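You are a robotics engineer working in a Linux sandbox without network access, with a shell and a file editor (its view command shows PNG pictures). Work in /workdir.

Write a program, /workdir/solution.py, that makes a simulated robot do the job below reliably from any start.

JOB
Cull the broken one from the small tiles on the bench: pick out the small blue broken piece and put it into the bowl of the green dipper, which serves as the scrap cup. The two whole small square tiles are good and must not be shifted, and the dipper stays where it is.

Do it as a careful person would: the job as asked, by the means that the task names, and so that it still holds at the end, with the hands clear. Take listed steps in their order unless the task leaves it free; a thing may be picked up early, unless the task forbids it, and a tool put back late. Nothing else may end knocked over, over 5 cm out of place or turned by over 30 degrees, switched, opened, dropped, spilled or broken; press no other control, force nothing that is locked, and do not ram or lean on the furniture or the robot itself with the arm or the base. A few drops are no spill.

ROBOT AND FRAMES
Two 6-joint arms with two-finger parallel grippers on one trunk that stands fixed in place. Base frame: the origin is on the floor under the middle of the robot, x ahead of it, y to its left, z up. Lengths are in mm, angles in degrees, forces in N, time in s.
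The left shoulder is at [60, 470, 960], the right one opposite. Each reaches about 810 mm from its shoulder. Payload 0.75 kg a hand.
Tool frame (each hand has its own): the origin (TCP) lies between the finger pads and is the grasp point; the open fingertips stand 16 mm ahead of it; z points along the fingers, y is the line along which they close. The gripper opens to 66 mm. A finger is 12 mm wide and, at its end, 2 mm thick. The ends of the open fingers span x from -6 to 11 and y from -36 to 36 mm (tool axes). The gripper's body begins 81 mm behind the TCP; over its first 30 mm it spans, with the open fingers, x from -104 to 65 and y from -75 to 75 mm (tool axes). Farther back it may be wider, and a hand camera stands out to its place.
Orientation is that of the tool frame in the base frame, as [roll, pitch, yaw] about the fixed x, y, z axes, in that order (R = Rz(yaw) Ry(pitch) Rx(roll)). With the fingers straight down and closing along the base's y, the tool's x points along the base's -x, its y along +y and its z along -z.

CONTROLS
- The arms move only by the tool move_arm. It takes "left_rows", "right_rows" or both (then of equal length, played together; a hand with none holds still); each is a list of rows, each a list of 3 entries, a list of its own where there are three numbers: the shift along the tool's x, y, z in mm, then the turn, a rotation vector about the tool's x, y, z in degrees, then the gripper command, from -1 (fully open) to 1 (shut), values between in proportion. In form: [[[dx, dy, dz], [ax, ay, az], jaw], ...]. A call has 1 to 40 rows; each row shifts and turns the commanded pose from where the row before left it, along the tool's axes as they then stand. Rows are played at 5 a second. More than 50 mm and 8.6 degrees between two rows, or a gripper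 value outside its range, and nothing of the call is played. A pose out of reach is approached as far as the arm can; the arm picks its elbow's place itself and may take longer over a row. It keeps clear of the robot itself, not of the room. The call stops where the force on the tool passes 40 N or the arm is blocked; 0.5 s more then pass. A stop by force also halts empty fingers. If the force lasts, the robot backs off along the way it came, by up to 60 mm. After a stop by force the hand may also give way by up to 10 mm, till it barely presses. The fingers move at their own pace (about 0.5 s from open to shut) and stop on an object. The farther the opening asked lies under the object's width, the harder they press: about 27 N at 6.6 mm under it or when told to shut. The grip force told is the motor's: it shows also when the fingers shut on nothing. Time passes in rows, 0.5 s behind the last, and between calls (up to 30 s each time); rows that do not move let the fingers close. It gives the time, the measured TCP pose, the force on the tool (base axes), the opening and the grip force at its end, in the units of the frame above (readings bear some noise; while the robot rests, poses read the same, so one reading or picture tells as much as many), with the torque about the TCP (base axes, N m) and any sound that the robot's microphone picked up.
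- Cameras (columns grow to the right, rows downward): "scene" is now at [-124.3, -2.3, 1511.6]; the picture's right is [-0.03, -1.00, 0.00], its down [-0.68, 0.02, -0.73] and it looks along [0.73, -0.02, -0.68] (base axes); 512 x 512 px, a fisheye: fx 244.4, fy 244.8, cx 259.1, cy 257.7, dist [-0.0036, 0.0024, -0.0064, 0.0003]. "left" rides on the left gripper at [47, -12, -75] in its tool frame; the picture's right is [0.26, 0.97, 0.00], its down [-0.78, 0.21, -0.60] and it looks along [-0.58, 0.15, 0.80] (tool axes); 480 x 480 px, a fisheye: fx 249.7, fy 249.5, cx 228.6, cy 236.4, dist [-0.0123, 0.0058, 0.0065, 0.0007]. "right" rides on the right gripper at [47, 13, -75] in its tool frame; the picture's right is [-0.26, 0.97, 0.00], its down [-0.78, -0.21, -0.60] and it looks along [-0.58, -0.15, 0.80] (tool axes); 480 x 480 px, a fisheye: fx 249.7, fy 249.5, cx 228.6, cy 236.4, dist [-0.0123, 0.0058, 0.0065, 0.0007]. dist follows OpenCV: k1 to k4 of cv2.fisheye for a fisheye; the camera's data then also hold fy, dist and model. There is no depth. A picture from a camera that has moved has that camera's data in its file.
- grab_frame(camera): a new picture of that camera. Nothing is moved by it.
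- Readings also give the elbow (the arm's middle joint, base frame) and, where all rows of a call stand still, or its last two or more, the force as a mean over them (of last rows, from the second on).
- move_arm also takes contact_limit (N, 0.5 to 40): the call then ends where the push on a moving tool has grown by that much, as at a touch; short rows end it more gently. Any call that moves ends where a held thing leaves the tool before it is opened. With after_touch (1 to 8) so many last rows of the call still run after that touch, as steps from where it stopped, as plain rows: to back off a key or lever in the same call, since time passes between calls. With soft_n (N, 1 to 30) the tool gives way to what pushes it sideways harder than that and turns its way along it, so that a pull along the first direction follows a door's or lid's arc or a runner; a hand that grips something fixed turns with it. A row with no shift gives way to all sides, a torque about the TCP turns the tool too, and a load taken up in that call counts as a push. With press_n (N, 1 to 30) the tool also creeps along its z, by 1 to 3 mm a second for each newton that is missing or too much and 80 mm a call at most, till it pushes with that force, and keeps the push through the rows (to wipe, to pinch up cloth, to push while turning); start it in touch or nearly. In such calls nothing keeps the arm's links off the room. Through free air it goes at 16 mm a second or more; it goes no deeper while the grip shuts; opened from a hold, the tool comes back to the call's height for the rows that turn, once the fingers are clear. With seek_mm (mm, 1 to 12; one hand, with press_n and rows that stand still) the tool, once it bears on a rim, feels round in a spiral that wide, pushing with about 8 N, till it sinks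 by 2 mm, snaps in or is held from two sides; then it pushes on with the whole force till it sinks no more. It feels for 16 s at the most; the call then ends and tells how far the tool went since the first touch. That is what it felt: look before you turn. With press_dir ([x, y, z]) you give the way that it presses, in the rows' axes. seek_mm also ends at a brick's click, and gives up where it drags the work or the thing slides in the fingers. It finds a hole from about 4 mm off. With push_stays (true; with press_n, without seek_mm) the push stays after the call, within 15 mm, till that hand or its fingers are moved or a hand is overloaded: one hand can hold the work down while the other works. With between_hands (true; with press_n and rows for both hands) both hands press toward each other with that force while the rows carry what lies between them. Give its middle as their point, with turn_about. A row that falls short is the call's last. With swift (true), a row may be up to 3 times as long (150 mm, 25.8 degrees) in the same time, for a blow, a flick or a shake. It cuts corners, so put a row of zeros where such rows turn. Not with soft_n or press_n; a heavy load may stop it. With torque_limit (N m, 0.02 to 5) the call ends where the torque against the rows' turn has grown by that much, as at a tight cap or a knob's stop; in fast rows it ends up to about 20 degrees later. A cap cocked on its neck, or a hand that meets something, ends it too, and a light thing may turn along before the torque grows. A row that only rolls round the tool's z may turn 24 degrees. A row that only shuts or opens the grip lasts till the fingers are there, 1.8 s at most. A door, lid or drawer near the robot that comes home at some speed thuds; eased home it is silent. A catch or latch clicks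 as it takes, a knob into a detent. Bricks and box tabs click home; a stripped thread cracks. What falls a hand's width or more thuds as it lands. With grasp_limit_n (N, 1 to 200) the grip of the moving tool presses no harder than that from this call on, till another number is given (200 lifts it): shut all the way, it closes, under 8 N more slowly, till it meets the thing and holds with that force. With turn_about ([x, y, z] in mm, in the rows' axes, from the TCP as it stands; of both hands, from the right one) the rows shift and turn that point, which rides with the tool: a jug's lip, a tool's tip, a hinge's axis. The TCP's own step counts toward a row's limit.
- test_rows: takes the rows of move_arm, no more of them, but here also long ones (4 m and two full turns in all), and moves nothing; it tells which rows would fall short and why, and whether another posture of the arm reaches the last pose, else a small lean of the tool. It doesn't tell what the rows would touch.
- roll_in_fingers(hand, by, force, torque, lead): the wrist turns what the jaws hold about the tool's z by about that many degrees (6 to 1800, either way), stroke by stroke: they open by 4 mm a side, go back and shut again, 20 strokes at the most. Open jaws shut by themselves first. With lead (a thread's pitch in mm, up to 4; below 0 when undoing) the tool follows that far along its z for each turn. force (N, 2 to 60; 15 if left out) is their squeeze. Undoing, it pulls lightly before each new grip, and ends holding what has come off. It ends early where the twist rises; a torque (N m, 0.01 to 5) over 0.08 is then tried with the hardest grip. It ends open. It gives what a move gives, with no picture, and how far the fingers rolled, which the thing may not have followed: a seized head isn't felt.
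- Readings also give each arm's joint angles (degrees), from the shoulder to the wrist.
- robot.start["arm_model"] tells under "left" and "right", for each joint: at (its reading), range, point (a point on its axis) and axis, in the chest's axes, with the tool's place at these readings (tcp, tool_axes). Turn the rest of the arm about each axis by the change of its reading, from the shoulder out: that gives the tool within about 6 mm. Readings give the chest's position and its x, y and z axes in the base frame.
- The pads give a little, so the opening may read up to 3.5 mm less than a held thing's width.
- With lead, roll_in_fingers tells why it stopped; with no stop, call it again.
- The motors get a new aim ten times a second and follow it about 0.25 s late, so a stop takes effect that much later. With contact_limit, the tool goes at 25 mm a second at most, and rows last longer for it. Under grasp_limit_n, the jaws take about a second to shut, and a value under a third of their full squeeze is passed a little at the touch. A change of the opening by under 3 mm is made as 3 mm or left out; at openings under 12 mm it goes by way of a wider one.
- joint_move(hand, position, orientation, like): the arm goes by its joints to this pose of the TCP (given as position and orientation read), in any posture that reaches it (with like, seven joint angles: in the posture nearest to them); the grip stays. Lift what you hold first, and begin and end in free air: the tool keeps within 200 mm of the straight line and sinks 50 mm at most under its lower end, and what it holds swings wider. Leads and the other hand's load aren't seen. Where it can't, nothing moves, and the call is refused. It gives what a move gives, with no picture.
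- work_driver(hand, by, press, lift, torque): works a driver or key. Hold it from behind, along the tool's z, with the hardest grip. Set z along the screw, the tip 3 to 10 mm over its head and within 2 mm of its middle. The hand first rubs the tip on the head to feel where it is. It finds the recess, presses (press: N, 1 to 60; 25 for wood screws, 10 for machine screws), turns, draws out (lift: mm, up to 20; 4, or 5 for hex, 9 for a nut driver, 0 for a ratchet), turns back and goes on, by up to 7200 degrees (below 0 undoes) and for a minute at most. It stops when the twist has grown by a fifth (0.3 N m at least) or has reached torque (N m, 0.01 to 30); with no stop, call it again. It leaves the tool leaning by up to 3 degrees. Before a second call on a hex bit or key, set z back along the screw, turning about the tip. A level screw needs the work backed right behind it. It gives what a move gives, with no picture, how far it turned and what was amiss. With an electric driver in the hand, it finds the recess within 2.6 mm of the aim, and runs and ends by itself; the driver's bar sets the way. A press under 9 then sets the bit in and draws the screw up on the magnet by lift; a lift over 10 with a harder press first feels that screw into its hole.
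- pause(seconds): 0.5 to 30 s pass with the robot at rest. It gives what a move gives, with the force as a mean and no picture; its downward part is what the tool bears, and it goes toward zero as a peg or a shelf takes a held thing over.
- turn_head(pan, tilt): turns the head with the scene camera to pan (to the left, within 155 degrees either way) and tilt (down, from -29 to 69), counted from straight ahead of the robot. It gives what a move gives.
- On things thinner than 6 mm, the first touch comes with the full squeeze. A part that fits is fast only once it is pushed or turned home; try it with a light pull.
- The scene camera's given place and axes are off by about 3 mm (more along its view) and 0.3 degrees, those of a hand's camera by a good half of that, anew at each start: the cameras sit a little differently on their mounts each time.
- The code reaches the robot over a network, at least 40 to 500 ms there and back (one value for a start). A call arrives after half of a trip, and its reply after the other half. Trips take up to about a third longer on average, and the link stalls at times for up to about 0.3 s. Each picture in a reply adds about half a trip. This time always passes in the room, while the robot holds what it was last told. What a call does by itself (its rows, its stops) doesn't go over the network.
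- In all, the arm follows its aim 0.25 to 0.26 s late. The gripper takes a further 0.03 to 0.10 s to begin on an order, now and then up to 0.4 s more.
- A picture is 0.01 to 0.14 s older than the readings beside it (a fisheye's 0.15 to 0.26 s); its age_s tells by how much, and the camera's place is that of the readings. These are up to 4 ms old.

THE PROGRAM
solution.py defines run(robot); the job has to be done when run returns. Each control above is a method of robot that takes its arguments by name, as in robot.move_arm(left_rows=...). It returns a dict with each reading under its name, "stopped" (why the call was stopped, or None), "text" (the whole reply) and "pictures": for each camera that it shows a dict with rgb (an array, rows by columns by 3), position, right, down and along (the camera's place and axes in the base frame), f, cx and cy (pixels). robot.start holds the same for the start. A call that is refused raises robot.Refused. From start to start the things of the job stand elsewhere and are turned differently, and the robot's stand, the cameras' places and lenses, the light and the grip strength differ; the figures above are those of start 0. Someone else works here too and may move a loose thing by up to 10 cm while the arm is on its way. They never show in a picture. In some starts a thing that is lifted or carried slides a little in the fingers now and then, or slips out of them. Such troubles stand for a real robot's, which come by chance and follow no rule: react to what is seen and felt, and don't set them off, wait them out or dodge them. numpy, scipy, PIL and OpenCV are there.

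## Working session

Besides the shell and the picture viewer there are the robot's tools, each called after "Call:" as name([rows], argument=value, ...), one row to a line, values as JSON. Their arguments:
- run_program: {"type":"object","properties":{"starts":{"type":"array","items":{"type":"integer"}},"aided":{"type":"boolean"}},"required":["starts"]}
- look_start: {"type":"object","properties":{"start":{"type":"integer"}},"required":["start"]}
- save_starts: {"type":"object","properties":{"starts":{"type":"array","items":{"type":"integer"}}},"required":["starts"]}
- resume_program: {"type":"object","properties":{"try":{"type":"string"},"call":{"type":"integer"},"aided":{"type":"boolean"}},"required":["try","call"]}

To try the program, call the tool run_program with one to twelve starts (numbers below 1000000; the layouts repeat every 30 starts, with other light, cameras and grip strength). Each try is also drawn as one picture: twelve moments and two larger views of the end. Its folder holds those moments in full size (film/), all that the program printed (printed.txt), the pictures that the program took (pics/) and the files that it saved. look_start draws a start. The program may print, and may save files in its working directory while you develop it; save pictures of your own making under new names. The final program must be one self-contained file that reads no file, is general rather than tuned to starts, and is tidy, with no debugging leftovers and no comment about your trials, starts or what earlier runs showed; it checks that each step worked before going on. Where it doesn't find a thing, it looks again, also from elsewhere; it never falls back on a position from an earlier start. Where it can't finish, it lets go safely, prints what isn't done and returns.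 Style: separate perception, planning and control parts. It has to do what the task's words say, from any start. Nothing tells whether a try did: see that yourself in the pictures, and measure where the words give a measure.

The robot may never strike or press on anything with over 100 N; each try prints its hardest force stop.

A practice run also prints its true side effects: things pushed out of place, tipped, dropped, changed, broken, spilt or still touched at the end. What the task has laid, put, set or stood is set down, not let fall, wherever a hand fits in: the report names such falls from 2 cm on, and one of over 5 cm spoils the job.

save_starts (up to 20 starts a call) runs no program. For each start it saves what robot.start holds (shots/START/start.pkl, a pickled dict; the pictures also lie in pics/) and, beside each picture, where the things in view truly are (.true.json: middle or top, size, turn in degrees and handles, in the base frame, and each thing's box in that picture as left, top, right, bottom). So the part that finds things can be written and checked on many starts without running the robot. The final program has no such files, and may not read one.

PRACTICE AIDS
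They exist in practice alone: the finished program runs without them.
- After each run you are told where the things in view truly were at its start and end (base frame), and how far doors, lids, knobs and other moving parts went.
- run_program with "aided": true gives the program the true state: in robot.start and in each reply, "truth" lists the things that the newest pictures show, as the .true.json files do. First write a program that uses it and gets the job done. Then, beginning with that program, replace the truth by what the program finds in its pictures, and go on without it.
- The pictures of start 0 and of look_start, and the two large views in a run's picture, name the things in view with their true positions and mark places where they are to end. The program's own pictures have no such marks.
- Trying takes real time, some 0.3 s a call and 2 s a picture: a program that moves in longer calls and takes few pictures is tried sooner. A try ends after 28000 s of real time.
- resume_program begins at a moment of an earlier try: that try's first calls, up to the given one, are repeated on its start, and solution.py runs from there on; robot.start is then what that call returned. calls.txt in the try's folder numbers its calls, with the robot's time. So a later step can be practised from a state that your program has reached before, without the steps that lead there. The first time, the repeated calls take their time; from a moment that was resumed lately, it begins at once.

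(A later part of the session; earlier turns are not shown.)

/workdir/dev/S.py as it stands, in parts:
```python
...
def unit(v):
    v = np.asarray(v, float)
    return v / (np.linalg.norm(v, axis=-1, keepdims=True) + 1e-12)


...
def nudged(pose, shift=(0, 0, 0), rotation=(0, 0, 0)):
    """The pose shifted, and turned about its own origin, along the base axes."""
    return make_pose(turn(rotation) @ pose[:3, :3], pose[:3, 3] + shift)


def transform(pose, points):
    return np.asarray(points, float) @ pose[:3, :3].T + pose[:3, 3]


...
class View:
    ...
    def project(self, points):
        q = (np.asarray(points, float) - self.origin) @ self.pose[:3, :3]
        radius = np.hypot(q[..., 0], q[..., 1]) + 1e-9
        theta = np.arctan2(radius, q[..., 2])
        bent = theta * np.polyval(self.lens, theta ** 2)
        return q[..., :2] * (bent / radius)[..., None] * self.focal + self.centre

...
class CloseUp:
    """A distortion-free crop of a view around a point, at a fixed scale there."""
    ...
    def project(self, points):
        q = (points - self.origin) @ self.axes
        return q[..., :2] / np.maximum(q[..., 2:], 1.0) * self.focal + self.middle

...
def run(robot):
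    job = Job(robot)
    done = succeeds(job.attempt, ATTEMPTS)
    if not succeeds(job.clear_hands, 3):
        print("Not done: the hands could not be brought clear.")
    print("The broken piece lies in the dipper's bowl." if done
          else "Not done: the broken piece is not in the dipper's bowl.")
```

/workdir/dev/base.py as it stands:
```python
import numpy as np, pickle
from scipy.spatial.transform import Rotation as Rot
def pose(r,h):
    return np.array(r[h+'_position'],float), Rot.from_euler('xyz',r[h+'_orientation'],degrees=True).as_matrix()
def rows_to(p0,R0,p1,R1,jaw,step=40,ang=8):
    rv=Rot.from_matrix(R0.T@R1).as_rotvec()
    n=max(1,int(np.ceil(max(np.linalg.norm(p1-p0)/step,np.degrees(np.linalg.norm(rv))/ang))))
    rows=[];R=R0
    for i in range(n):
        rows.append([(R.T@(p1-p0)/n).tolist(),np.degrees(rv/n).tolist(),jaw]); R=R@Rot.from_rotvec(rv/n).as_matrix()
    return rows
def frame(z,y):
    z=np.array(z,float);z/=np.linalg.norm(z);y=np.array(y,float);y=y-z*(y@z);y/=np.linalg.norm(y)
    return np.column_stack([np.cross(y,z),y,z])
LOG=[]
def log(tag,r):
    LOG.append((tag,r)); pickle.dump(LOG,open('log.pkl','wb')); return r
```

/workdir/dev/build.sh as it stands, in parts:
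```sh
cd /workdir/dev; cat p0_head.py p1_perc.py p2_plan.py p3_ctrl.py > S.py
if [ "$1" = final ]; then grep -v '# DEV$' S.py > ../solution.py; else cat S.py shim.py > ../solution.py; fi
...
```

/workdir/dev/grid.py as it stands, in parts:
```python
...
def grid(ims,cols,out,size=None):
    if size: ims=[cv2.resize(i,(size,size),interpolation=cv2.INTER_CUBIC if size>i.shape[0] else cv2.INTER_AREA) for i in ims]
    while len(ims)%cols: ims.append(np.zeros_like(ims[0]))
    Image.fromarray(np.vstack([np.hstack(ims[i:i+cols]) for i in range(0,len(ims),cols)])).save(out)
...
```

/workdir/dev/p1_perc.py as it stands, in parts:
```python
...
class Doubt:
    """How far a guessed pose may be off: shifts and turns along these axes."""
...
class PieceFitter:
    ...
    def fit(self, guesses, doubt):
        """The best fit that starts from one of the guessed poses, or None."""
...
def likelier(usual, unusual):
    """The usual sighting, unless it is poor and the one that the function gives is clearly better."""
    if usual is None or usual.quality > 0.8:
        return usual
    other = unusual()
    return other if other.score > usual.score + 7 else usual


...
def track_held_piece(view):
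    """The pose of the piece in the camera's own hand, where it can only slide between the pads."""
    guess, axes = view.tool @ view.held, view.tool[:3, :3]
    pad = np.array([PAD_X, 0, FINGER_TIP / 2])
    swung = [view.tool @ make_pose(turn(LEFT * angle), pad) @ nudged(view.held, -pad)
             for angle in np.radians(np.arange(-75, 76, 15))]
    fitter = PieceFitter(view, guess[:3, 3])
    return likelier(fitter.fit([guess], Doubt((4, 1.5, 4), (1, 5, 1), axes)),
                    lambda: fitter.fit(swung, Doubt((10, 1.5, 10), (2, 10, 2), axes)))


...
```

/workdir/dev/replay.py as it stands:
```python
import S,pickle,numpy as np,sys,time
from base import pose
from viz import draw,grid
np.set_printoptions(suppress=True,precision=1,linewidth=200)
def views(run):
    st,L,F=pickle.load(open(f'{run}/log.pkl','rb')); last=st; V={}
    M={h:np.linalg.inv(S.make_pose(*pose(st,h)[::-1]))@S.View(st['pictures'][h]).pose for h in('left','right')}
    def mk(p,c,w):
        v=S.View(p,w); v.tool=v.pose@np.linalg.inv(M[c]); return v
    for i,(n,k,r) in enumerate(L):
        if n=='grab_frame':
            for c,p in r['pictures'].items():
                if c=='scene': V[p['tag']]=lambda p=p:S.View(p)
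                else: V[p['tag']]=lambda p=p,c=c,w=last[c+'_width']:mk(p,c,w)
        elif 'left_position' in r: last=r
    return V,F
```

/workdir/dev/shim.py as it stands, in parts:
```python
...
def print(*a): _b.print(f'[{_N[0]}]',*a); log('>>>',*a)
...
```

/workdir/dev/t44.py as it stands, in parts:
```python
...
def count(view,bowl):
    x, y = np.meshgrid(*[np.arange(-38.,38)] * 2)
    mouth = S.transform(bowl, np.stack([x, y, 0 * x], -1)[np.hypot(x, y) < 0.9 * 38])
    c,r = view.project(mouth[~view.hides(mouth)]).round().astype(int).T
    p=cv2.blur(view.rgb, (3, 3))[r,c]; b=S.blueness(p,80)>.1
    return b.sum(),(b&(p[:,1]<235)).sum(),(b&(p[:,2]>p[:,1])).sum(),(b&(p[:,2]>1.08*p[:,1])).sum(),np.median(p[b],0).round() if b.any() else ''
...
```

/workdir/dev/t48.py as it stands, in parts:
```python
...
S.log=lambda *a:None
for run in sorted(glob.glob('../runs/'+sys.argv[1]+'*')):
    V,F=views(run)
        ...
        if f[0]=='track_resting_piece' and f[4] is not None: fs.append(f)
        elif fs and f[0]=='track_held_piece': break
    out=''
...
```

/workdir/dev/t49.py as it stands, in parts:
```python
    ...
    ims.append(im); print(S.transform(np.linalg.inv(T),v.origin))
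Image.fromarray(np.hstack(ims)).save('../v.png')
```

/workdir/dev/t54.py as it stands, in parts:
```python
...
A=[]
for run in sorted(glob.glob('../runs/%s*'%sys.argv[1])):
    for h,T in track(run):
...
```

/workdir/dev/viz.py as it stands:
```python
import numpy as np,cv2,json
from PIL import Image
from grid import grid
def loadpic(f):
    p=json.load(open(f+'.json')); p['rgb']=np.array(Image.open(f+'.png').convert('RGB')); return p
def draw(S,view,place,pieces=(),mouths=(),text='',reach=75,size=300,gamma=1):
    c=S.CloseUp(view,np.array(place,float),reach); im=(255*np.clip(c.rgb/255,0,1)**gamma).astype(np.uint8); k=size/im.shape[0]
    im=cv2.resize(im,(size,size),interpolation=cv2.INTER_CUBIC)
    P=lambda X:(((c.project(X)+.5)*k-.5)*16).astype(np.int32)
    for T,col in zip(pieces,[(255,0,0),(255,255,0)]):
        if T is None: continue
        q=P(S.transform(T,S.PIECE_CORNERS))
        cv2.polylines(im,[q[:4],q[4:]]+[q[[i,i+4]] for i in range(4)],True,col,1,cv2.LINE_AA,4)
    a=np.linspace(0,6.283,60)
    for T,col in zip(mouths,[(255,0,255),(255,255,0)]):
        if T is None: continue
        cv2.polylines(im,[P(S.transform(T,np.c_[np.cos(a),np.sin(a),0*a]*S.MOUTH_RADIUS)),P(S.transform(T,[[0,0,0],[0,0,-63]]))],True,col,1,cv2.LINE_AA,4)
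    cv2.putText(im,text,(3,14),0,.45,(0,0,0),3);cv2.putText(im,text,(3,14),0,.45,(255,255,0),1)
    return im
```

View /workdir/v.png

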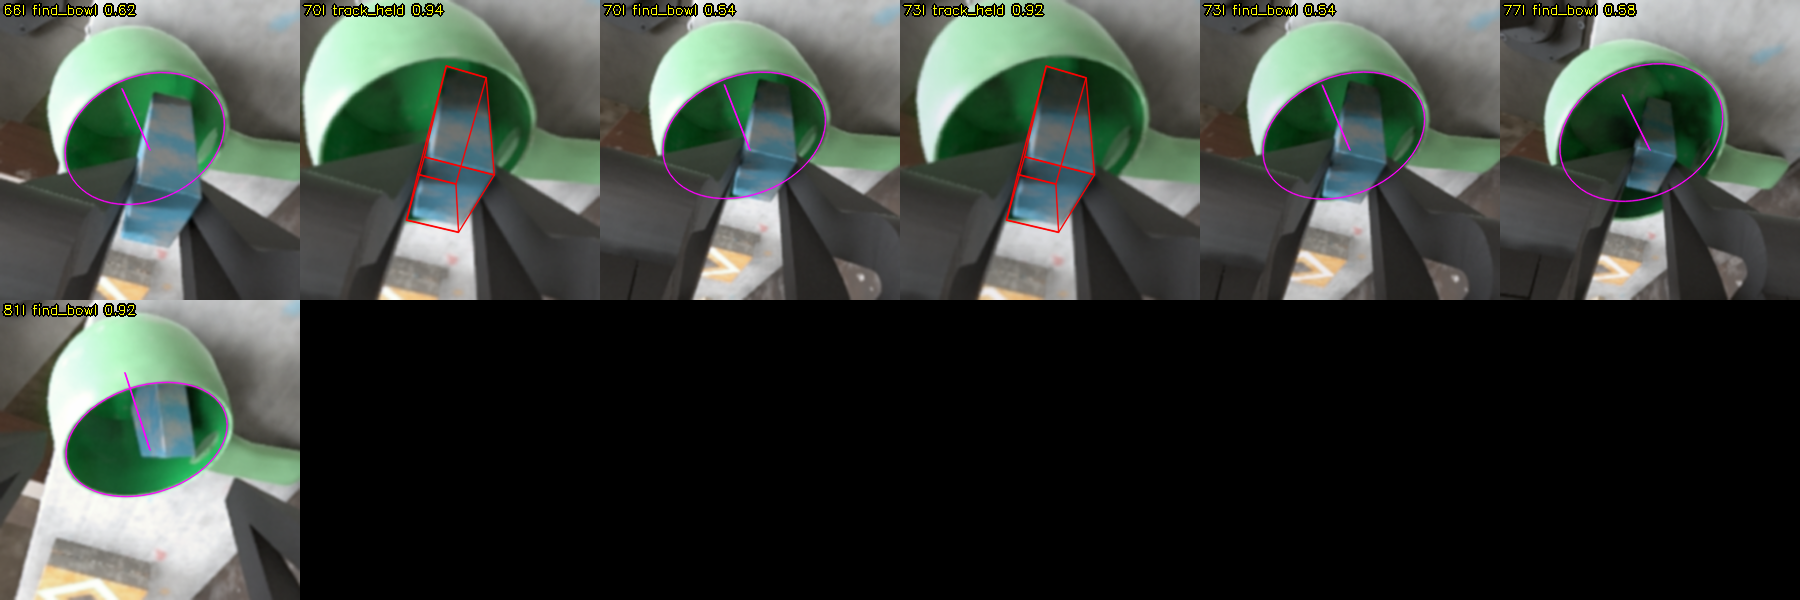

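```bash
cd /workdir/dev; cat > t55.py <<'E'
from replay import *
import cv2
ims=[]
for spec in sys.argv[1:]:
    run,*tags=spec.split(',')
    V,F=views('../runs/'+run)
    for t in tags:
        v=V[t](); f=[f for f in F if f[1]==t and f[0]=='track_held_piece'][0]
        c=S.CloseUp(v,S.transform(v.tool,(3,0,20)),55); im=cv2.resize((255*np.clip(c.rgb/255,0,1)**.8).astype(np.uint8),(400,400),interpolation=cv2.INTER_CUBIC)
        q=((c.project(S.transform(f[4],S.PIECE_CORNERS))+.5)*400/c.rgb.shape[0]-.5)
        for p in q: cv2.circle(im,tuple(p.round().astype(int).tolist()),2,(255,0,0),-1)
        cv2.putText(im,run[4:]+' '+t+' '+str((np.linalg.inv(v.tool)@f[4])[:3,3].round(1)),(5,20),0,.5,(255,255,0),1); ims.append(im)
grid(ims,4,'../v.png')
E
python3 t55.py 019_start83,62l,66l,70l,73l 019_start210,66l,71l,74l,76l
```

```text
(no output)
```

View /workdir/v.png

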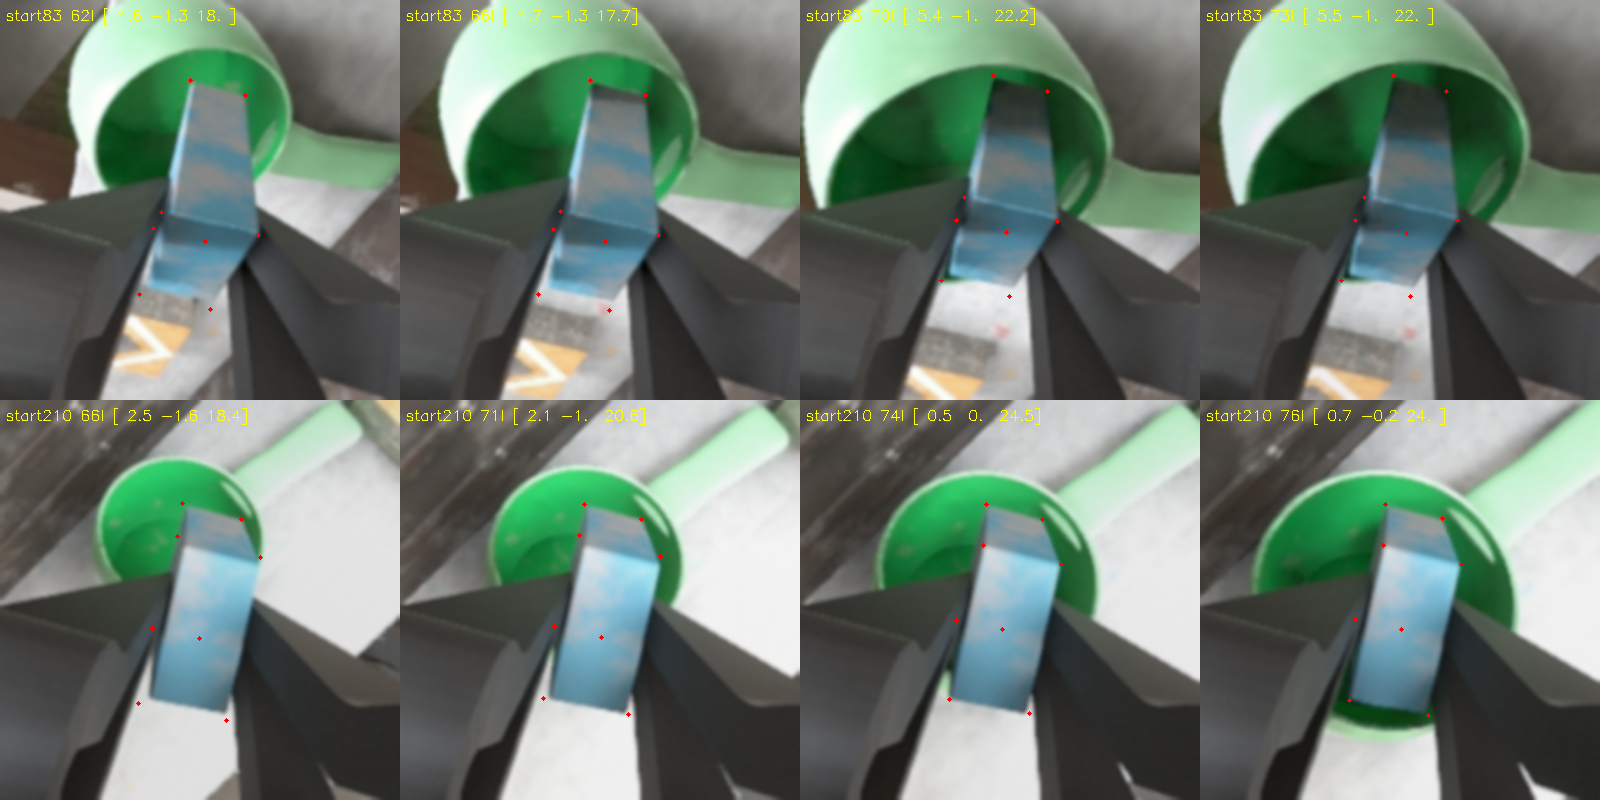

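```bash
cd /workdir/dev; cat > t56.py <<'E'
from replay import *
import glob
for run in sorted(sum((glob.glob('../runs/%s*'%a) for a in sys.argv[1:]),[])):
    V,F=views(run); out=''; first=True
    for f in F:
        if f[0]=='track_held_piece' and f[4] is not None:
            v=V[f[1]](); H=np.linalg.inv(v.tool)@f[4]
            if abs(H[1,2])<.9: continue
            if first: out+='%s -> '%f[2][:3,3].round(1); first=False
            out+=' %s'%H[:3,3].round(1)+('' if f[5]>.68 else '?')
    print(run[8:],out.replace('. ','.0').replace('  ',' ').replace('[ ','['))
E
python3 t56.py 013 014 019
```

```text
013_start71 [5.7 0.0 20.4] -> [7.0 -0.7 18.4] [6.7 -0.5 17.3] [7.1 -0.5 18.2] [7.0 -0.6 17.5]
013_start72 [3.4 0.0 20.0] -> [3.6 -2.2 18.7] [3.8 -2.4 18.5] [3.9 -2.5 18.1] [3.8 -2.4 18.2]
013_start73 [3.7 0.0 20.1] -> [5.4 -2.0 19.5] [5.4 -2.1 19.3] [5.4 -2.3 19.3] [5.0 -2.2 18.6]
013_start74 [1.9 0.0 21.1] -> [5.4 -1.1 11.9] [5.3 -1.3 11.9] [5.3 -1.4 12.0] [5.2 -1.5 12.1] [5.3 -1.4 11.9]
013_start75 [4.1 -0.0 20.0] -> [3.1 -1.6 21.8] [2.7 -1.4 21.8] [2.8 -1.6 21.4] [2.6 -1.3 21.4] [2.8 -1.7 20.3]
013_start76 [3.9 0.0 17.5] -> [5.6 0.0 12.5] [5.8 0.2 11.4] [5.8 0.2 11.0] [4.2 2.0 18.6]
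013_start77 [3.0 0.0 19.5] -> [4.3 -0.7 16.3] [4.9 -1.0 16.3] [4.5 -1.0 15.1] [4.8 -0.9 16.2]
013_start78 
013_start79 [3.6 -0.0 22.4] -> [7.3 -1.7 22.7] [6.5 -1.6 35.7] [6.4 -1.6 36.2] [6.2 -1.4 37.0]
013_start80 [4.1 0.0 22.8] -> [5.7 -0.4 18.7] [5.7 -0.5 18.7] [5.8 -0.6 18.7] [6.7 -0.4 19.8]
013_start81 [1.1 -0.0 23.7] -> [4.0 -0.4 18.7] [4.1 -0.3 18.4] [3.9 -0.5 16.1] [3.8 -0.0 18.5]
013_start82 [1.2 0.0 21.7] -> [1.6 2.0 21.8] [1.7 1.9 21.7] [1.7 2.1 21.8] [2.0 1.9 20.8]
014_start147 [1.8 -0.0 22.1] -> [2.0 -0.0 24.2] [2.3 0.3 24.0] [2.2 0.4 23.8] [2.5 0.1 22.9]
014_start163 [2.9 -0.0 18.4] -> [4.6 -1.7 14.1] [5.9 -1.7 16.7] [5.7 -1.5 17.0] [5.1 -1.5 15.7]
014_start168 [3.3 -0.0 21.1] -> [4.4 0.7 18.7] [4.4 1.0 18.6] [4.5 1.0 18.3] [4.4 1.2 18.2]
014_start83 [6.6 -0.0 18.1] -> [5.6 -1.3 15.9] [5.6 -1.6 15.4] [5.4 -1.6 15.7] [5.2 -1.4 16.1]
014_start84 [3.6 -0.0 21.4] -> [1.0 -1.3 23.9] [1.3 -1.6 23.0] [1.3 -1.8 22.6] [1.0 -1.6 23.0]
014_start85 [5.1 0.0 17.6] -> [4.0 1.0 16.2] [4.2 1.0 15.6] [2.9 2.3 20.2] [2.6 2.4 20.3]
014_start86 [4.1 0.0 20.6] -> [5.5 -0.5 18.8] [5.5 -0.5 18.9] [5.6 -0.5 18.6] [5.5 -0.6 18.5]
014_start88 [3.7 -0.0 22.3] -> [4.8 -0.9 21.9] [4.9 -0.9 21.6] [4.8 -0.9 21.8] [4.9 -1.0 21.3]
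014_start89 [4.0 0.0 20.9] -> [4.2 -2.5 20.5] [4.3 -2.7 19.9] [4.6 -2.9 19.1] [4.4 -2.6 19.9]
014_start90 [4.5 -0.0 18.9] -> [4.5 -1.0 19.8] [4.6 -1.1 19.5] [4.7 -1.2 19.4] [4.7 -1.3 19.0]
014_start91 [4.6 0.0 20.7] -> [5.8 0.5 18.8] [5.7 0.5 19.1] [5.7 0.7 19.0] [5.1 0.8 19.7]
014_start93 [4.4 -0.0 19.4] -> [5.8 0.7 15.8] [6.6 0.1 12.8] [6.8 0.1 11.7] [5.6 0.4 9.5]
019_start182 [5.2 0.0 21.7] -> [4.4 -0.8 21.3] [4.5 -0.8 20.9] [4.6 -0.9 20.4] [4.5 -0.8 20.7]
019_start187 [4.1 -0.0 22.3] -> [6.1 -1.2 19.0] [6.3 -1.4 18.4] [6.4 -1.6 17.9] [6.5 -1.8 17.2]
019_start210 [-0.2 0.0 22.8] -> [2.5 -1.6 18.4] [2.1 -1.0 20.6] [0.5 0.0 24.5] [0.7 -0.2 24.0]
019_start214 [2.0 -0.0 23.5] -> [1.5 1.1 22.0] [1.7 1.0 21.3] [1.5 1.0 21.8] [1.7 1.0 21.2]
019_start218 [1.7 0.0 20.8] -> [1.9 0.5 21.1] [2.0 0.7 20.5] [2.3 0.6 19.5] [1.9 0.8 20.6]
019_start220 [2.6 -0.0 19.3] -> [2.0 0.3 21.1] [2.2 0.6 20.9] [2.0 0.7 21.3] [2.0 0.8 21.2]
019_start224 [4.8 0.0 19.9] -> [6.7 -1.3 14.5] [6.8 -1.4 14.1] [6.9 -1.4 13.8] [6.4 -1.1 13.7]
019_start232 [2.3 0.0 22.0] -> [4.3 -0.3 18.6] [4.5 -0.3 18.0] [4.6 -0.3 17.9] [4.5 -0.5 17.5]
019_start235 [2.8 -0.0 22.6] -> [2.6 -1.2 21.0] [2.2 -1.0 22.3] [2.9 -0.9 23.5] [2.7 -1.1 21.6]
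019_start237 [4.0 0.0 18.9] -> [4.6 -1.4 19.3] [4.7 -1.1 19.2] [4.7 -0.9 19.4] [4.6 -0.8 19.2] [4.8 -1.1 18.4]
019_start73 [5.0 0.0 20.7] -> [5.4 -1.0 20.8] [5.5 -1.2 20.3] [7.9 -2.1 21.2] [8.5 -2.2 21.4]
019_start83 [5.5 -0.0 19.2] -> [4.6 -1.3 18.3] [4.6 -1.3 18.0] [4.7 -1.3 17.7] [5.4 -1.0 22.2] [5.5 -1.0 22.0]
```

```bash
cd /workdir/dev; python3 - <<'E'
def rep(s,a,b):
    assert s.count(a)==1,(a,s.count(a)); return s.replace(a,b)
p=open('p1_perc.py').read()
p=rep(p,"""    return likelier(fitter.fit([guess], Doubt((4, 1.5, 4), (1, 5, 1), axes)),
                    lambda: fitter.fit(swung, Doubt((10, 1.5, 10), (2, 10, 2), axes)))
""","""    seen = likelier(fitter.fit([guess], Doubt((4, 1.5, 4), (1, 5, 1), axes)),
                    lambda: fitter.fit(swung, Doubt((10, 1.5, 10), (2, 10, 2), axes)))
    if seen is not None:
        # It cannot have slid upwards, so a fit that lies higher has taken it to be too near.
        sight, rise = unit(seen.pose[:3, 3] - view.origin), max(seen.pose[2, 3] - guess[2, 3], 0)
        seen.pose = nudged(seen.pose, sight * min(rise, 10) / max(-sight[2], 0.8))
    return seen
""")
open('p1_perc.py','w').write(p)
E
grep -v "peak\|green\|tilt" ../runs/015_start195/dev.txt | sed -n '45,175p' | cut -c1-210
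```

```text
 45 t=86.6 left n=4 [477.4, 26.6, 1033.7] F [5.3, -4.2, -5.6] w 52.0 0.1 q [  42   22   79   29   34 -139]   
 46 t=87.8 left n=3 [478.5, 26.9, 1038.2] F [10.3, -7.7, -1.3] w 52.0 0.1 q [  42   22   79   29   33 -139]   
   [47l] track_piece q=0.95 (array([506.8, -26.4, 988.6]), array([-3. ,  1.7,  1.6])) [2.3 0.7 0.3]
      gap 60 miss [ 2.6 -0.2  2.2]
 48 t=90.6 left n=6 [482.6, 11.0, 1038.9] F [-14.3, 14.6, -3.1] w 52.0 0.1 q [  43   24   76   28   32 -138]   
 49 t=92.2 left n=5 [487.0, 6.4, 1021.1] F [-14.3, 11.8, -1.8] w 52.0 0.0 q [  43   26   75   29   32 -139]   
   [50l] track_piece q=0.92 (array([505.5, -19.5, 992.2]), array([-1.3,  6.9,  3.6])) [-0.6  1.1  1.4]
      gap 30 miss [-1.   2.   7.5]
 51 t=95.0 left n=5 [495.3, -6.9, 1006.1] F [-14.7, 15.2, -2.0] w 52.0 0.1 q [  43   30   71   28   32 -138]   
   [52l] track_piece q=0.94 (array([504.8, -23.9, 990.2]), array([-0.7, -4.3, -2. ])) [-0.4 -0.9 -1. ]
      gap 0 miss [ 2.1 -0.9 -4.7]
 53 t=96.8 left n=3 [495.4, -11.4, 1003.0] F [-15.0, 14.8, -2.5] w 52.0 0.1 q [  44   31   71   28   32 -138]   
   [54l] track_piece q=0.96 (array([504.7, -24. , 990.5]), array([-0.1, -0.2,  0.3])) [-0.9  0.5  0.4]
      gap 0 miss [ 0.  -0.4  0.6]
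 55 t=99.2 left n=3 [496.5, -11.6, 1002.1] F [-9.2, 9.3, 0.2] w 17.5 22.5 q [  44   31   71   28   31 -137]   
 56 t=101.0 right n=3 [513.9, -44.4, 997.1] F [2.5, 0.2, 1.2] w 65.8 0.1 q [ 29  42  55  56  68 -82]   
 57 t=103.5 right n=9 [523.9, -106.4, 1025.4] F [22.1, 10.6, 0.3] w 65.8 0.1 q [ 22  37  59  56  75 -84]   
 58 t=108.9 right n=24 [282.1, -268.6, 1133.8] F [6.7, 4.7, 1.0] w 65.8 0.0 q [ 42 -10  86   0 104  42]   
>>> INJECT C
 59 t=111.3 left n=3 [495.0, -12.6, 1001.1] F [-8.4, 6.6, -3.7] w 62.3 0.1 q [  44   31   70   27   32 -137]   
 60 t=112.7 left n=3 [495.8, -12.9, 1002.2] F [2.2, -2.9, 1.0] w 0.0 17.8 q [  44   31   70   28   31 -137]   
 61 t=121.3 left n=31 [455.2, 39.8, 1010.4] F [-20.9, 20.4, -8.5] w 0.0 17.1 q [43 39 43 12 84 -4]   
>>> Setback: the piece slipped out of the left hand.
 62 t=123.6 left n=3 [454.6, 40.2, 1012.5] F [-18.3, 17.7, -9.3] w 51.5 0.0 q [43 39 42 12 84 -4]   
 63 t=127.8 left n=18 [282.8, 269.7, 1138.3] F [10.7, -9.0, 8.4] w 51.5 0.1 q [ 42 -10  86   0 104  42]   
   [65s] spot_bowl [465.  12. 920.]
 66 t=133.2 left n=17 [374.5, -17.0, 1040.1] F [-6.5, 12.6, -3.0] w 51.5 0.1 q [59 25 64 -6 62 12]   
 68 t=136.2 left n=11 [485.0, 81.7, 1032.8] F [-7.4, 5.9, -9.6] w 51.5 0.1 q [41 25 65  5 61 -9]   
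   [69l] find_bowl q=1.00 (array([459.5,  14.8, 923.9]), array([-5.4,  2.5,  3.9])) [-19.8   5.9   0. ]
      blue 0
      blue 0
 70 t=147.1 left n=18 [280.8, 268.6, 1138.6] F [9.6, -9.7, 8.8] w 51.5 0.0 q [ 42 -10  86   0 104  42]   
   [72s] spot_piece [ 512. -104.  891.]
 73 t=153.5 right n=21 [494.8, -117.3, 980.1] F [-0.8, -0.2, 4.3] w 65.8 0.1 q [ 39  32  61   0  72 -52]   
   [74r] find_resting_piece q=0.96 (array([ 540. , -108.8,  865.8]), array([ 28. ,  -4.8, -25.2])) 
 75 t=160.3 right n=24 [523.5, -114.7, 967.1] F [-27.5, -21.9, -8.4] w 65.8 0.0 q [  38   46   36   -2   90 -151]   
 76 t=161.9 right n=3 [523.6, -114.5, 967.3] F [-22.8, -18.7, -7.6] w 51.8 0.1 q [  38   46   36   -2   90 -151]   
 77 t=163.9 right n=7 [526.7, -111.8, 934.6] F [7.0, 5.9, 6.4] w 51.8 0.0 q [  38   46   42   -2   83 -151]   
 78 t=165.1 right n=3 [527.5, -114.7, 928.4] F [-26.6, -21.3, -6.9] w 51.8 0.1 q [  38   47   41   -2   84 -151]   
 79 t=166.3 right n=3 [529.8, -112.3, 928.2] F [10.9, 8.9, 5.0] w 51.8 0.0 q [  38   47   41   -2   83 -151]   
 80 t=167.5 right n=3 [527.3, -114.5, 926.9] F [-16.3, -11.8, -6.4] w 51.8 0.0 q [  38   47   42   -2   84 -151]   
   [81r] track_resting_piece q=0.94 (array([ 543.3, -109.4,  868.3]), array([ 3.3, -0.6,  2.5])) [-1.  -1.2 -0.6]
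      gap 45 miss [-4.4 -0.6  6.2]
 82 t=169.5 right n=4 [531.7, -114.3, 921.8] F [-25.6, -18.5, -4.5] w 51.8 0.0 q [  38   48   41   -2   83 -151]   
 83 t=170.9 right n=4 [535.1, -112.0, 914.6] F [-25.3, -19.8, -2.8] w 51.8 0.0 q [  38   50   39   -2   83 -151]   
   [84r] track_resting_piece q=0.96 (array([ 544.4, -109.1,  870.9]), array([1.1, 0.2, 2.6])) [-1.2 -2.   0.5]
      gap 25 miss [ 1.3 -1.1  2.2]
 85 t=172.9 right n=4 [537.7, -110.1, 908.8] F [3.3, 4.0, 6.3] w 51.8 0.1 q [  38   50   40   -2   81 -151]   
 86 t=174.1 right n=3 [537.3, -111.4, 903.1] F [5.1, 3.1, 6.2] w 51.8 0.1 q [  38   51   40   -2   81 -151]   
 87 t=175.3 right n=3 [535.9, -110.7, 901.9] F [6.5, 5.6, 5.5] w 51.8 0.0 q [  38   51   40   -2   81 -151]   
 88 t=176.5 right n=3 [535.0, -111.0, 901.6] F [-26.5, -20.7, -4.9] w 51.8 0.0 q [  38   51   39   -2   82 -151]   
   [89r] track_resting_piece q=1.00 (array([ 544.5, -108.5,  868.3]), array([ 0.1,  0.6, -2.7])) [ 0.7  0.2 -0.3]
      gap 12 miss [-0.4 -1.3 -0.6]
 90 t=178.7 right n=4 [535.8, -110.1, 899.3] F [17.5, 15.4, 13.9] w 52.2 0.8 q [  38   51   40   -2   82 -151]   
 91 t=179.9 right n=3 [537.5, -108.9, 899.2] F [10.7, 10.2, 15.1] w 52.2 0.9 q [  38   51   40   -2   81 -151]   
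 92 t=181.1 right n=3 [538.5, -108.8, 899.2] F [13.6, 11.5, 21.3] w 52.2 0.5 q [  38   51   41   -2   80 -151]   
 93 t=182.3 right n=3 [539.2, -108.0, 899.2] F [12.4, 10.7, 24.5] w 52.4 1.4 q [  38   50   42   -2   79 -151]   
 94 t=183.5 right n=3 [539.5, -108.0, 899.3] F [14.8, 12.9, 28.1] w 52.2 1.3 q [  38   49   44   -2   77 -151]   
 95 t=184.7 right n=3 [540.2, -107.8, 899.2] F [15.0, 14.3, 31.4] w 52.2 0.8 q [  38   49   45   -2   76 -151]   
 96 t=185.8 right n=3 [540.6, -107.7, 900.1] F [7.5, 5.3, 4.2] w 52.0 0.4 q [  38   48   46   -2   74 -151] stopped in row 3 (right hand): the force on the tool passed its limit at 40 N (the readings are from a
>>> Setback: the right arm was stopped: stopped in row 3 (right hand): the force on the tool passed its limit at 40 N (the readings are from after the stop); the commanded pose is now the measured one.
 97 t=188.2 right n=9 [531.9, -113.6, 960.7] F [-4.9, -3.6, -8.8] w 51.8 0.0 q [  38   47   36   -2   88 -151]   
 98 t=196.5 right n=38 [282.4, -268.5, 1138.5] F [9.1, 10.3, 8.0] w 51.8 0.1 q [ 42 -10  86   0 104  42]   
   [100s] spot_bowl [465.  12. 920.]
 101 t=202.0 left n=17 [366.7, -9.8, 1035.5] F [-10.3, 17.7, -6.8] w 51.5 0.0 q [59 23 67 -6 61 12]   
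 103 t=205.0 left n=11 [478.4, 88.6, 1029.5] F [-8.2, 6.1, -8.8] w 51.5 0.1 q [41 23 68  5 61 -9]   
   [104l] find_bowl q=1.00 (array([459.5,  14.8, 923.5]), array([-5.3,  2.3,  3.5])) [-19.9   5.8   0. ]
      blue 0
      blue 0
 105 t=212.7 right n=3 [280.9, -269.8, 1138.2] F [1.1, -0.2, 1.9] w 65.8 0.1 q [ 42 -10  86   0 104  42]   
 106 t=216.8 left n=17 [281.4, 267.2, 1137.5] F [10.6, -10.2, 8.3] w 51.5 0.1 q [ 42  -9  85   0 104  42]   
   [108s] spot_piece [ 512. -104.  891.]
 109 t=223.2 right n=21 [495.0, -118.2, 985.6] F [4.4, 3.8, 7.3] w 65.8 0.0 q [ 39  31  61   0  73 -52]   
   [110r] find_resting_piece q=0.79 (array([ 539.8, -108.6,  865.9]), array([ 27.8,  -4.6, -25.1])) 
 111 t=231.6 right n=24 [522.9, -115.2, 972.0] F [-26.7, -21.3, -9.1] w 65.8 0.1 q [  38   47   34   -2   91 -152]   
 112 t=233.2 right n=3 [523.2, -115.2, 972.1] F [-24.6, -19.6, -8.4] w 51.8 0.1 q [  38   47   34   -2   91 -152]   
 113 t=235.4 right n=8 [529.2, -110.7, 936.0] F [6.5, 5.2, 6.7] w 51.8 0.2 q [  38   48   40   -2   84 -152]   
 114 t=236.6 right n=3 [528.7, -112.3, 926.2] F [1.2, 1.0, 1.5] w 51.8 0.1 q [  38   48   42   -2   83 -152]   
 115 t=237.7 right n=3 [526.8, -114.6, 928.1] F [-23.1, -16.4, -7.3] w 51.8 0.0 q [  38   48   41   -2   84 -152]   
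 116 t=238.9 right n=3 [528.5, -113.4, 929.7] F [3.3, 2.9, 1.1] w 51.8 0.0 q [  38   48   41   -2   84 -152]   
   [117r] track_resting_piece q=0.92 (array([ 544. , -108.3,  868.5]), array([4.3, 0.3, 2.5])) [-0.8 -1.4 -0.7]
      gap 45 miss [-3.5 -1.1  3.9]
 118 t=241.4 right n=5 [533.3, -112.6, 923.4] F [-12.9, -8.9, 0.1] w 51.8 0.0 q [  38   48   41   -2   82 -152]   
 119 t=242.8 right n=4 [535.8, -111.5, 912.0] F [-27.1, -20.2, -4.8] w 51.8 0.0 q [  38   50   39   -2   83 -152]   
 120 t=244.0 right n=3 [535.9, -111.4, 912.1] F [1.1, 0.6, 2.7] w 51.8 0.0 q [  38   50   39   -2   83 -152]   
 121 t=245.2 right n=3 [535.7, -111.3, 911.9] F [2.1, 1.6, -0.1] w 51.8 0.0 q [  38   50   39   -2   83 -152]   
   [122r] track_resting_piece q=0.89 (array([ 544.4, -108.4,  868.4]), array([ 0.4, -0.1, -0. ])) [-0.2 -1.5 -0.2]
      gap 25 miss [ 1.8 -1.3  2.6]
 123 t=247.3 right n=4 [535.2, -111.2, 902.6] F [11.8, 8.6, 3.8] w 51.8 0.0 q [  38   50   41   -2   81 -152]   
 124 t=248.5 right n=3 [535.2, -111.1, 902.1] F [9.6, 7.4, 4.2] w 51.8 0.1 q [  38   50   41   -2   81 -152]   
   [125r] track_resting_piece q=1.00 (array([ 544.6, -108.3,  868.4]), array([ 0.2,  0.1, -0.1])) [0.3 0.1 0. ]
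      gap 12 miss [ 0.1 -1.3 -0.8]
 126 t=250.7 right n=4 [536.5, -109.9, 900.3] F [3.5, 3.1, 5.3] w 51.8 0.1 q [  38   50   41   -2   80 -152]   
 127 t=251.9 right n=3 [538.0, -108.8, 899.4] F [13.0, 9.6, 15.7] w 52.2 0.9 q [  38   50   42   -2   79 -152]   
 128 t=253.1 right n=3 [538.5, -108.6, 899.6] F [13.9, 12.6, 20.6] w 52.2 1.2 q [  38   50   43   -2   78 -152]   
 129 t=254.3 right n=3 [539.0, -108.4, 899.6] F [14.6, 11.2, 21.5] w 52.2 0.8 q [  38   49   44   -2   77 -151]   
 130 t=255.5 right n=3 [539.7, -108.0, 899.5] F [12.2, 11.4, 26.6] w 52.2 0.9 q [  38   49   45   -2   76 -151]   
 131 t=256.7 right n=3 [540.2, -107.9, 899.5] F [14.3, 12.6, 30.6] w 52.2 0.7 q [  38   48   46   -2   75 -151]   
 132 t=258.2 right n=3 [540.4, -108.2, 900.2] F [12.1, 8.8, 6.5] w 52.0 0.3 q [  38   47   48   -2   72 -151] stopped in row 3 (right hand): the force on the tool passed its limit at 40 N (the readings are from
>>> Setback: the right arm was stopped: stopped in row 3 (right hand): the force on the tool passed its limit at 40 N (the readings are from after the stop); the commanded pose is now the measured one.
 133 t=260.6 right n=9 [531.2, -114.1, 959.9] F [-2.4, -2.5, -8.9] w 51.8 0.1 q [  38   45   39   -2   85 -152]   
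 134 t=268.8 right n=38 [281.7, -270.8, 1138.3] F [11.2, 9.1, 10.2] w 51.8 0.1 q [ 42 -10  86   0 104  42]   
   [136s] spot_bowl [465.  12. 920.]
 137 t=274.4 left n=17 [366.5, -10.7, 1032.1] F [-7.5, 14.5, -3.6] w 51.5 0.0 q [59 24 67 -6 61 12]   
 139 t=277.3 left n=11 [477.2, 87.3, 1023.4] F [-7.3, 5.3, -7.9] w 51.5 0.0 q [41 24 69  5 60 -9]   
   [140l] find_bowl q=1.00 (array([459.4,  14.5, 923.4]), array([-5.5,  2.1,  3.4])) [-19.7   5.8   0. ]
      blue 0
      blue 0
 141 t=285.7 right n=3 [280.0, -271.4, 1138.4] F [0.3, 1.6, 1.4] w 65.8 0.1 q [ 42 -10  86   0 104  42]   
 142 t=289.7 left n=17 [283.6, 268.3, 1137.9] F [9.8, -10.8, 8.5] w 51.5 0.1 q [ 42  -9  85   0 105  41]   
   [144s] spot_piece [ 512. -104.  891.]
 145 t=296.0 right n=21 [493.7, -117.6, 986.6] F [3.6, 4.0, 6.6] w 65.8 0.0 q [ 39  31  61   0  72 -52]   
   [146r] find_resting_piece q=0.81 (array([ 539.9, -108.8,  865.8]), array([ 27.9,  -4.8, -25.2])) 
 147 t=302.8 right n=24 [523.0, -115.0, 971.3] F [-25.8, -19.9, -7.8] w 65.8 0.1 q [  38   47   34   -2   91 -151]   
 148 t=304.2 right n=3 [523.7, -114.5, 971.5] F [-25.4, -20.7, -8.0] w 51.8 0.1 q [  38   47   33   -2   91 -151]   
 149 t=306.4 right n=8 [528.6, -110.8, 936.5] F [-0.4, -0.7, 4.1] w 51.8 0.0 q [  38   47   40   -2   84 -151]   
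 150 t=307.7 right n=3 [528.2, -112.4, 927.8] F [-10.2, -7.6, -1.1] w 51.8 0.0 q [  38   48   41   -2   83 -151]   
 151 t=308.9 right n=3 [527.4, -113.9, 929.1] F [-25.1, -18.9, -7.0] w 51.8 0.1 q [  38   48   41   -2   84 -151]   
 152 t=310.1 right n=3 [528.6, -113.2, 932.6] F [-10.3, -8.3, -1.3] w 51.8 0.1 q [  38   48   40   -2   84 -151]   
   [153r] track_resting_piece q=0.92 (array([ 544.1, -108.5,  868.7]), array([4.2, 0.4, 2.9])) [-0.4 -1.6 -0.8]
      gap 45 miss [-3.  -1.4  1.2]
 154 t=312.3 right n=5 [534.5, -112.0, 918.9] F [-5.0, -2.7, 3.0] w 51.8 0.1 q [  38   49   40   -2   82 -151]   
 155 t=313.5 right n=3 [534.7, -112.5, 911.1] F [-26.2, -21.2, -5.6] w 51.8 0.1 q [  38   50   40   -2   83 -151]   
 156 t=314.7 right n=3 [534.3, -112.7, 913.5] F [-25.8, -21.4, -5.0] w 51.8 0.1 q [  38   50   39   -2   83 -151]   
 157 t=315.9 right n=3 [535.2, -110.7, 915.6] F [-19.4, -15.1, -2.3] w 51.8 0.0 q [  38   50   38   -2   84 -151]   
   [158r] track_resting_piece q=0.89 (array([ 544.5, -109. ,  872. ]), array([ 0.3, -0.6,  3.3])) [-0.4 -1.4  0.3]
      gap 25 miss [ 1.5 -2.4  2.1]
 159 t=318.1 right n=4 [535.9, -109.9, 904.6] F [11.5, 9.0, 6.1] w 51.8 0.0 q [  38   50   40   -2   81 -151]   
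   [160r] track_resting_piece q=1.00 (array([ 544.2, -108.6,  869. ]), array([-0.2,  0.4, -3. ])) [ 0.6  0.3 -0.4]
      gap 12 miss [ 1.1 -2.5 -2.5]
 161 t=320.5 right n=4 [536.4, -109.6, 899.3] F [18.7, 16.7, 14.9] w 52.2 0.7 q [  38   50   42   -2   79 -151]   
```

View /workdir/runs/015_start195/fits.png

```text
read_image /workdir/runs/015_start195/fits.png failed: ret.returncode=1, ret.stderr=b'convert: the picture is 1800x4200 pixels; each side may be at most 4096\n'
```

```bash
cd /workdir/dev; ls; wc -l p0_head.py p1_perc.py p2_plan.py p3_ctrl.py; cat build.sh; cat p0_head.py
```

```text
S.py
base.py
build.sh
cam.py
ev.py
ev_A.pkl
ev_B.pkl
ev_C.pkl
ev_D.pkl
evs.py
feas.py
fric.py
grid.py
heads.pkl
heads.py
inject.py
old_p1.py
old_p2.py
old_p3.py
p0_head.py
p1_perc.bak15
p1_perc.py
p2_plan.bak13
p2_plan.bak15
p2_plan.py
p3_ctrl.bak13
p3_ctrl.bak15
p3_ctrl.py
refit.pkl
replay.py
shim.py
t1.py
t10.py
t11.py
t12.py
t13.py
t14.py
t15.py
t16.py
t17.py
t18.py
t19.py
t2.py
t20.py
t21.py
t22.py
t23.py
t24.py
t25.py
t26.py
t27.py
t28.py
t29.py
t3.py
t30.py
t31.py
t32.py
t33.py
t34.py
t35.py
t36.py
t37.py
t38.py
t39.py
t4.py
t40.py
t41.py
t42.py
t43.py
t44.py
t45.py
t46.py
t47.py
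t48.py
t49.py
t5.py
t50.py
t51.py
t52.py
t53.py
t54.py
t55.py
t56.py
t6.py
t7.py
t8.py
t9.py
viz.py
  115 p0_head.py
  487 p1_perc.py
  480 p2_plan.py
  462 p3_ctrl.py
 1544 total
cd /workdir/dev; cat p0_head.py p1_perc.py p2_plan.py p3_ctrl.py > S.py
if [ "$1" = final ]; then grep -v '# DEV$' S.py > ../solution.py; else cat S.py shim.py > ../solution.py; fi
if [ "$1" = inject ]; then sed "s/@MODES@/$2/" inject.py >> ../solution.py; fi
python3 -c "import ast;ast.parse(open('../solution.py').read())"
"""Cull the blue broken tile piece into the bowl of the green dipper.

The bowl's mouth is hardly wider than the piece, so a hand that holds the piece by
its edges cannot reach in. One hand therefore lifts it by its edges, the other takes
it over by its faces and lowers it end first to the bottom of the bowl.

Lengths are in mm. A pose is a 4 x 4 matrix, in the base frame unless named otherwise.
"""
import itertools
from dataclasses import dataclass, replace

import cv2
import numpy as np
from scipy.optimize import least_squares, minimize
from scipy.spatial.transform import Rotation

# ----------------------------------------------------------------------------------
# Shapes and geometry
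# ----------------------------------------------------------------------------------

AHEAD, LEFT, UP = np.eye(3)
BENCH_Z = 850.0
TILES_Z = BENCH_Z + 32  # the top of the two stacked tiles
TILE_WIDTH = 100.0

# The piece is a prism. Its frame: the origin is the centre of mass, x runs along the
# long side to the sharp corner, y across to the blunt corner, z through the faces.
PIECE_OUTLINE = np.array([(-30.6, -17.6), (34.7, -17.6), (12.0, 26.0), (-23.0, 15.8)])
PIECE_THICKNESS = 18.0
PIECE_CORNERS = np.array([(x, y, side * PIECE_THICKNESS / 2)
                          for side in (-1, 1) for x, y in PIECE_OUTLINE])
PIECE_SIDES = np.roll(PIECE_OUTLINE, -1, 0) - PIECE_OUTLINE
PIECE_NORMALS = np.array([(0, 0, -1), (0, 0, 1)]
                         + [np.array([dy, -dx, 0]) / np.hypot(dx, dy) for dx, dy in PIECE_SIDES])
PIECE_FACE_DISTANCES = (PIECE_CORNERS @ PIECE_NORMALS.T).max(0)
# Each edge: its two corners and its two faces.
PIECE_EDGES = np.array([edge for i in range(4) for edge in (
    (i, (i + 1) % 4, 0, 2 + i), (4 + i, 4 + (i + 1) % 4, 1, 2 + i), (i, 4 + i, 2 + i, 2 + (i - 1) % 4))])

# The bowl's frame: the origin is the middle of the mouth, z points out of it.
MOUTH_RADIUS = 38.0
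CIRCLE = np.array([(np.cos(a), np.sin(a), 0) for a in np.arange(72) * np.pi / 36])
RIM = MOUTH_RADIUS * CIRCLE
BOWL_RADIUS = 46.0
BOWL_INSIDE = np.array([(38, 0), (42, -14), (44, -30), (43, -44), (38, -55), (32, -60),
                        (24, -63), (0, -63)], float)
BELLY_DEPTH = 32.0
MOUTH_Z = BENCH_Z + 70

FULL_OPENING = 66.0
FINGER_TIP = 16.0
PAD_X = 3.0
CAMERA = np.array([47.0, 0.0, -75.0])


def finger_section(back):
    """A finger's half width and thickness, this far behind its tip."""
    return 6 + 0.22 * back, np.minimum(2 + 0.38 * back, 22)


def unit(v):
    v = np.asarray(v, float)
    return v / (np.linalg.norm(v, axis=-1, keepdims=True) + 1e-12)


def make_pose(rotation=np.eye(3), position=(0, 0, 0)):
    pose = np.eye(4)
    pose[:3, :3], pose[:3, 3] = rotation, position
    return pose


def axes_from(z, x):
    """The rotation with this z axis whose x axis is as near to x as can be."""
    z = unit(z)
    y = unit(np.cross(z, x))
    return np.column_stack([np.cross(y, z), y, z])


def turn(vector):
    return Rotation.from_rotvec(vector).as_matrix()


def turn_between(a, b):
    """The rotation vector, in base axes, that takes pose a's axes to pose b's."""
    return Rotation.from_matrix(b[:3, :3] @ a[:3, :3].T).as_rotvec()


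def turn_onto(a, b):
    """The smallest rotation vector that takes direction a to direction b."""
    return unit(np.cross(a, b)) * angle_between(a, b)


def nudged(pose, shift=(0, 0, 0), rotation=(0, 0, 0)):
    """The pose shifted, and turned about its own origin, along the base axes."""
    return make_pose(turn(rotation) @ pose[:3, :3], pose[:3, 3] + shift)


def transform(pose, points):
    return np.asarray(points, float) @ pose[:3, :3].T + pose[:3, 3]


def angle_between(a, b):
    return np.arccos(np.clip(unit(a) @ unit(b), -1, 1))


def distance(a, b):
    return np.linalg.norm(a[:3, 3] - b[:3, 3])


def levelled(piece):
    """The pose of a resting piece, without the slight tilt that comes of the camera's error."""
    down = piece[:3, :3] @ PIECE_NORMALS[(PIECE_NORMALS @ piece[2, :3]).argmin()]
    return nudged(piece, rotation=turn_onto(down, -UP)) if angle_between(down, -UP) < 0.22 else piece
```

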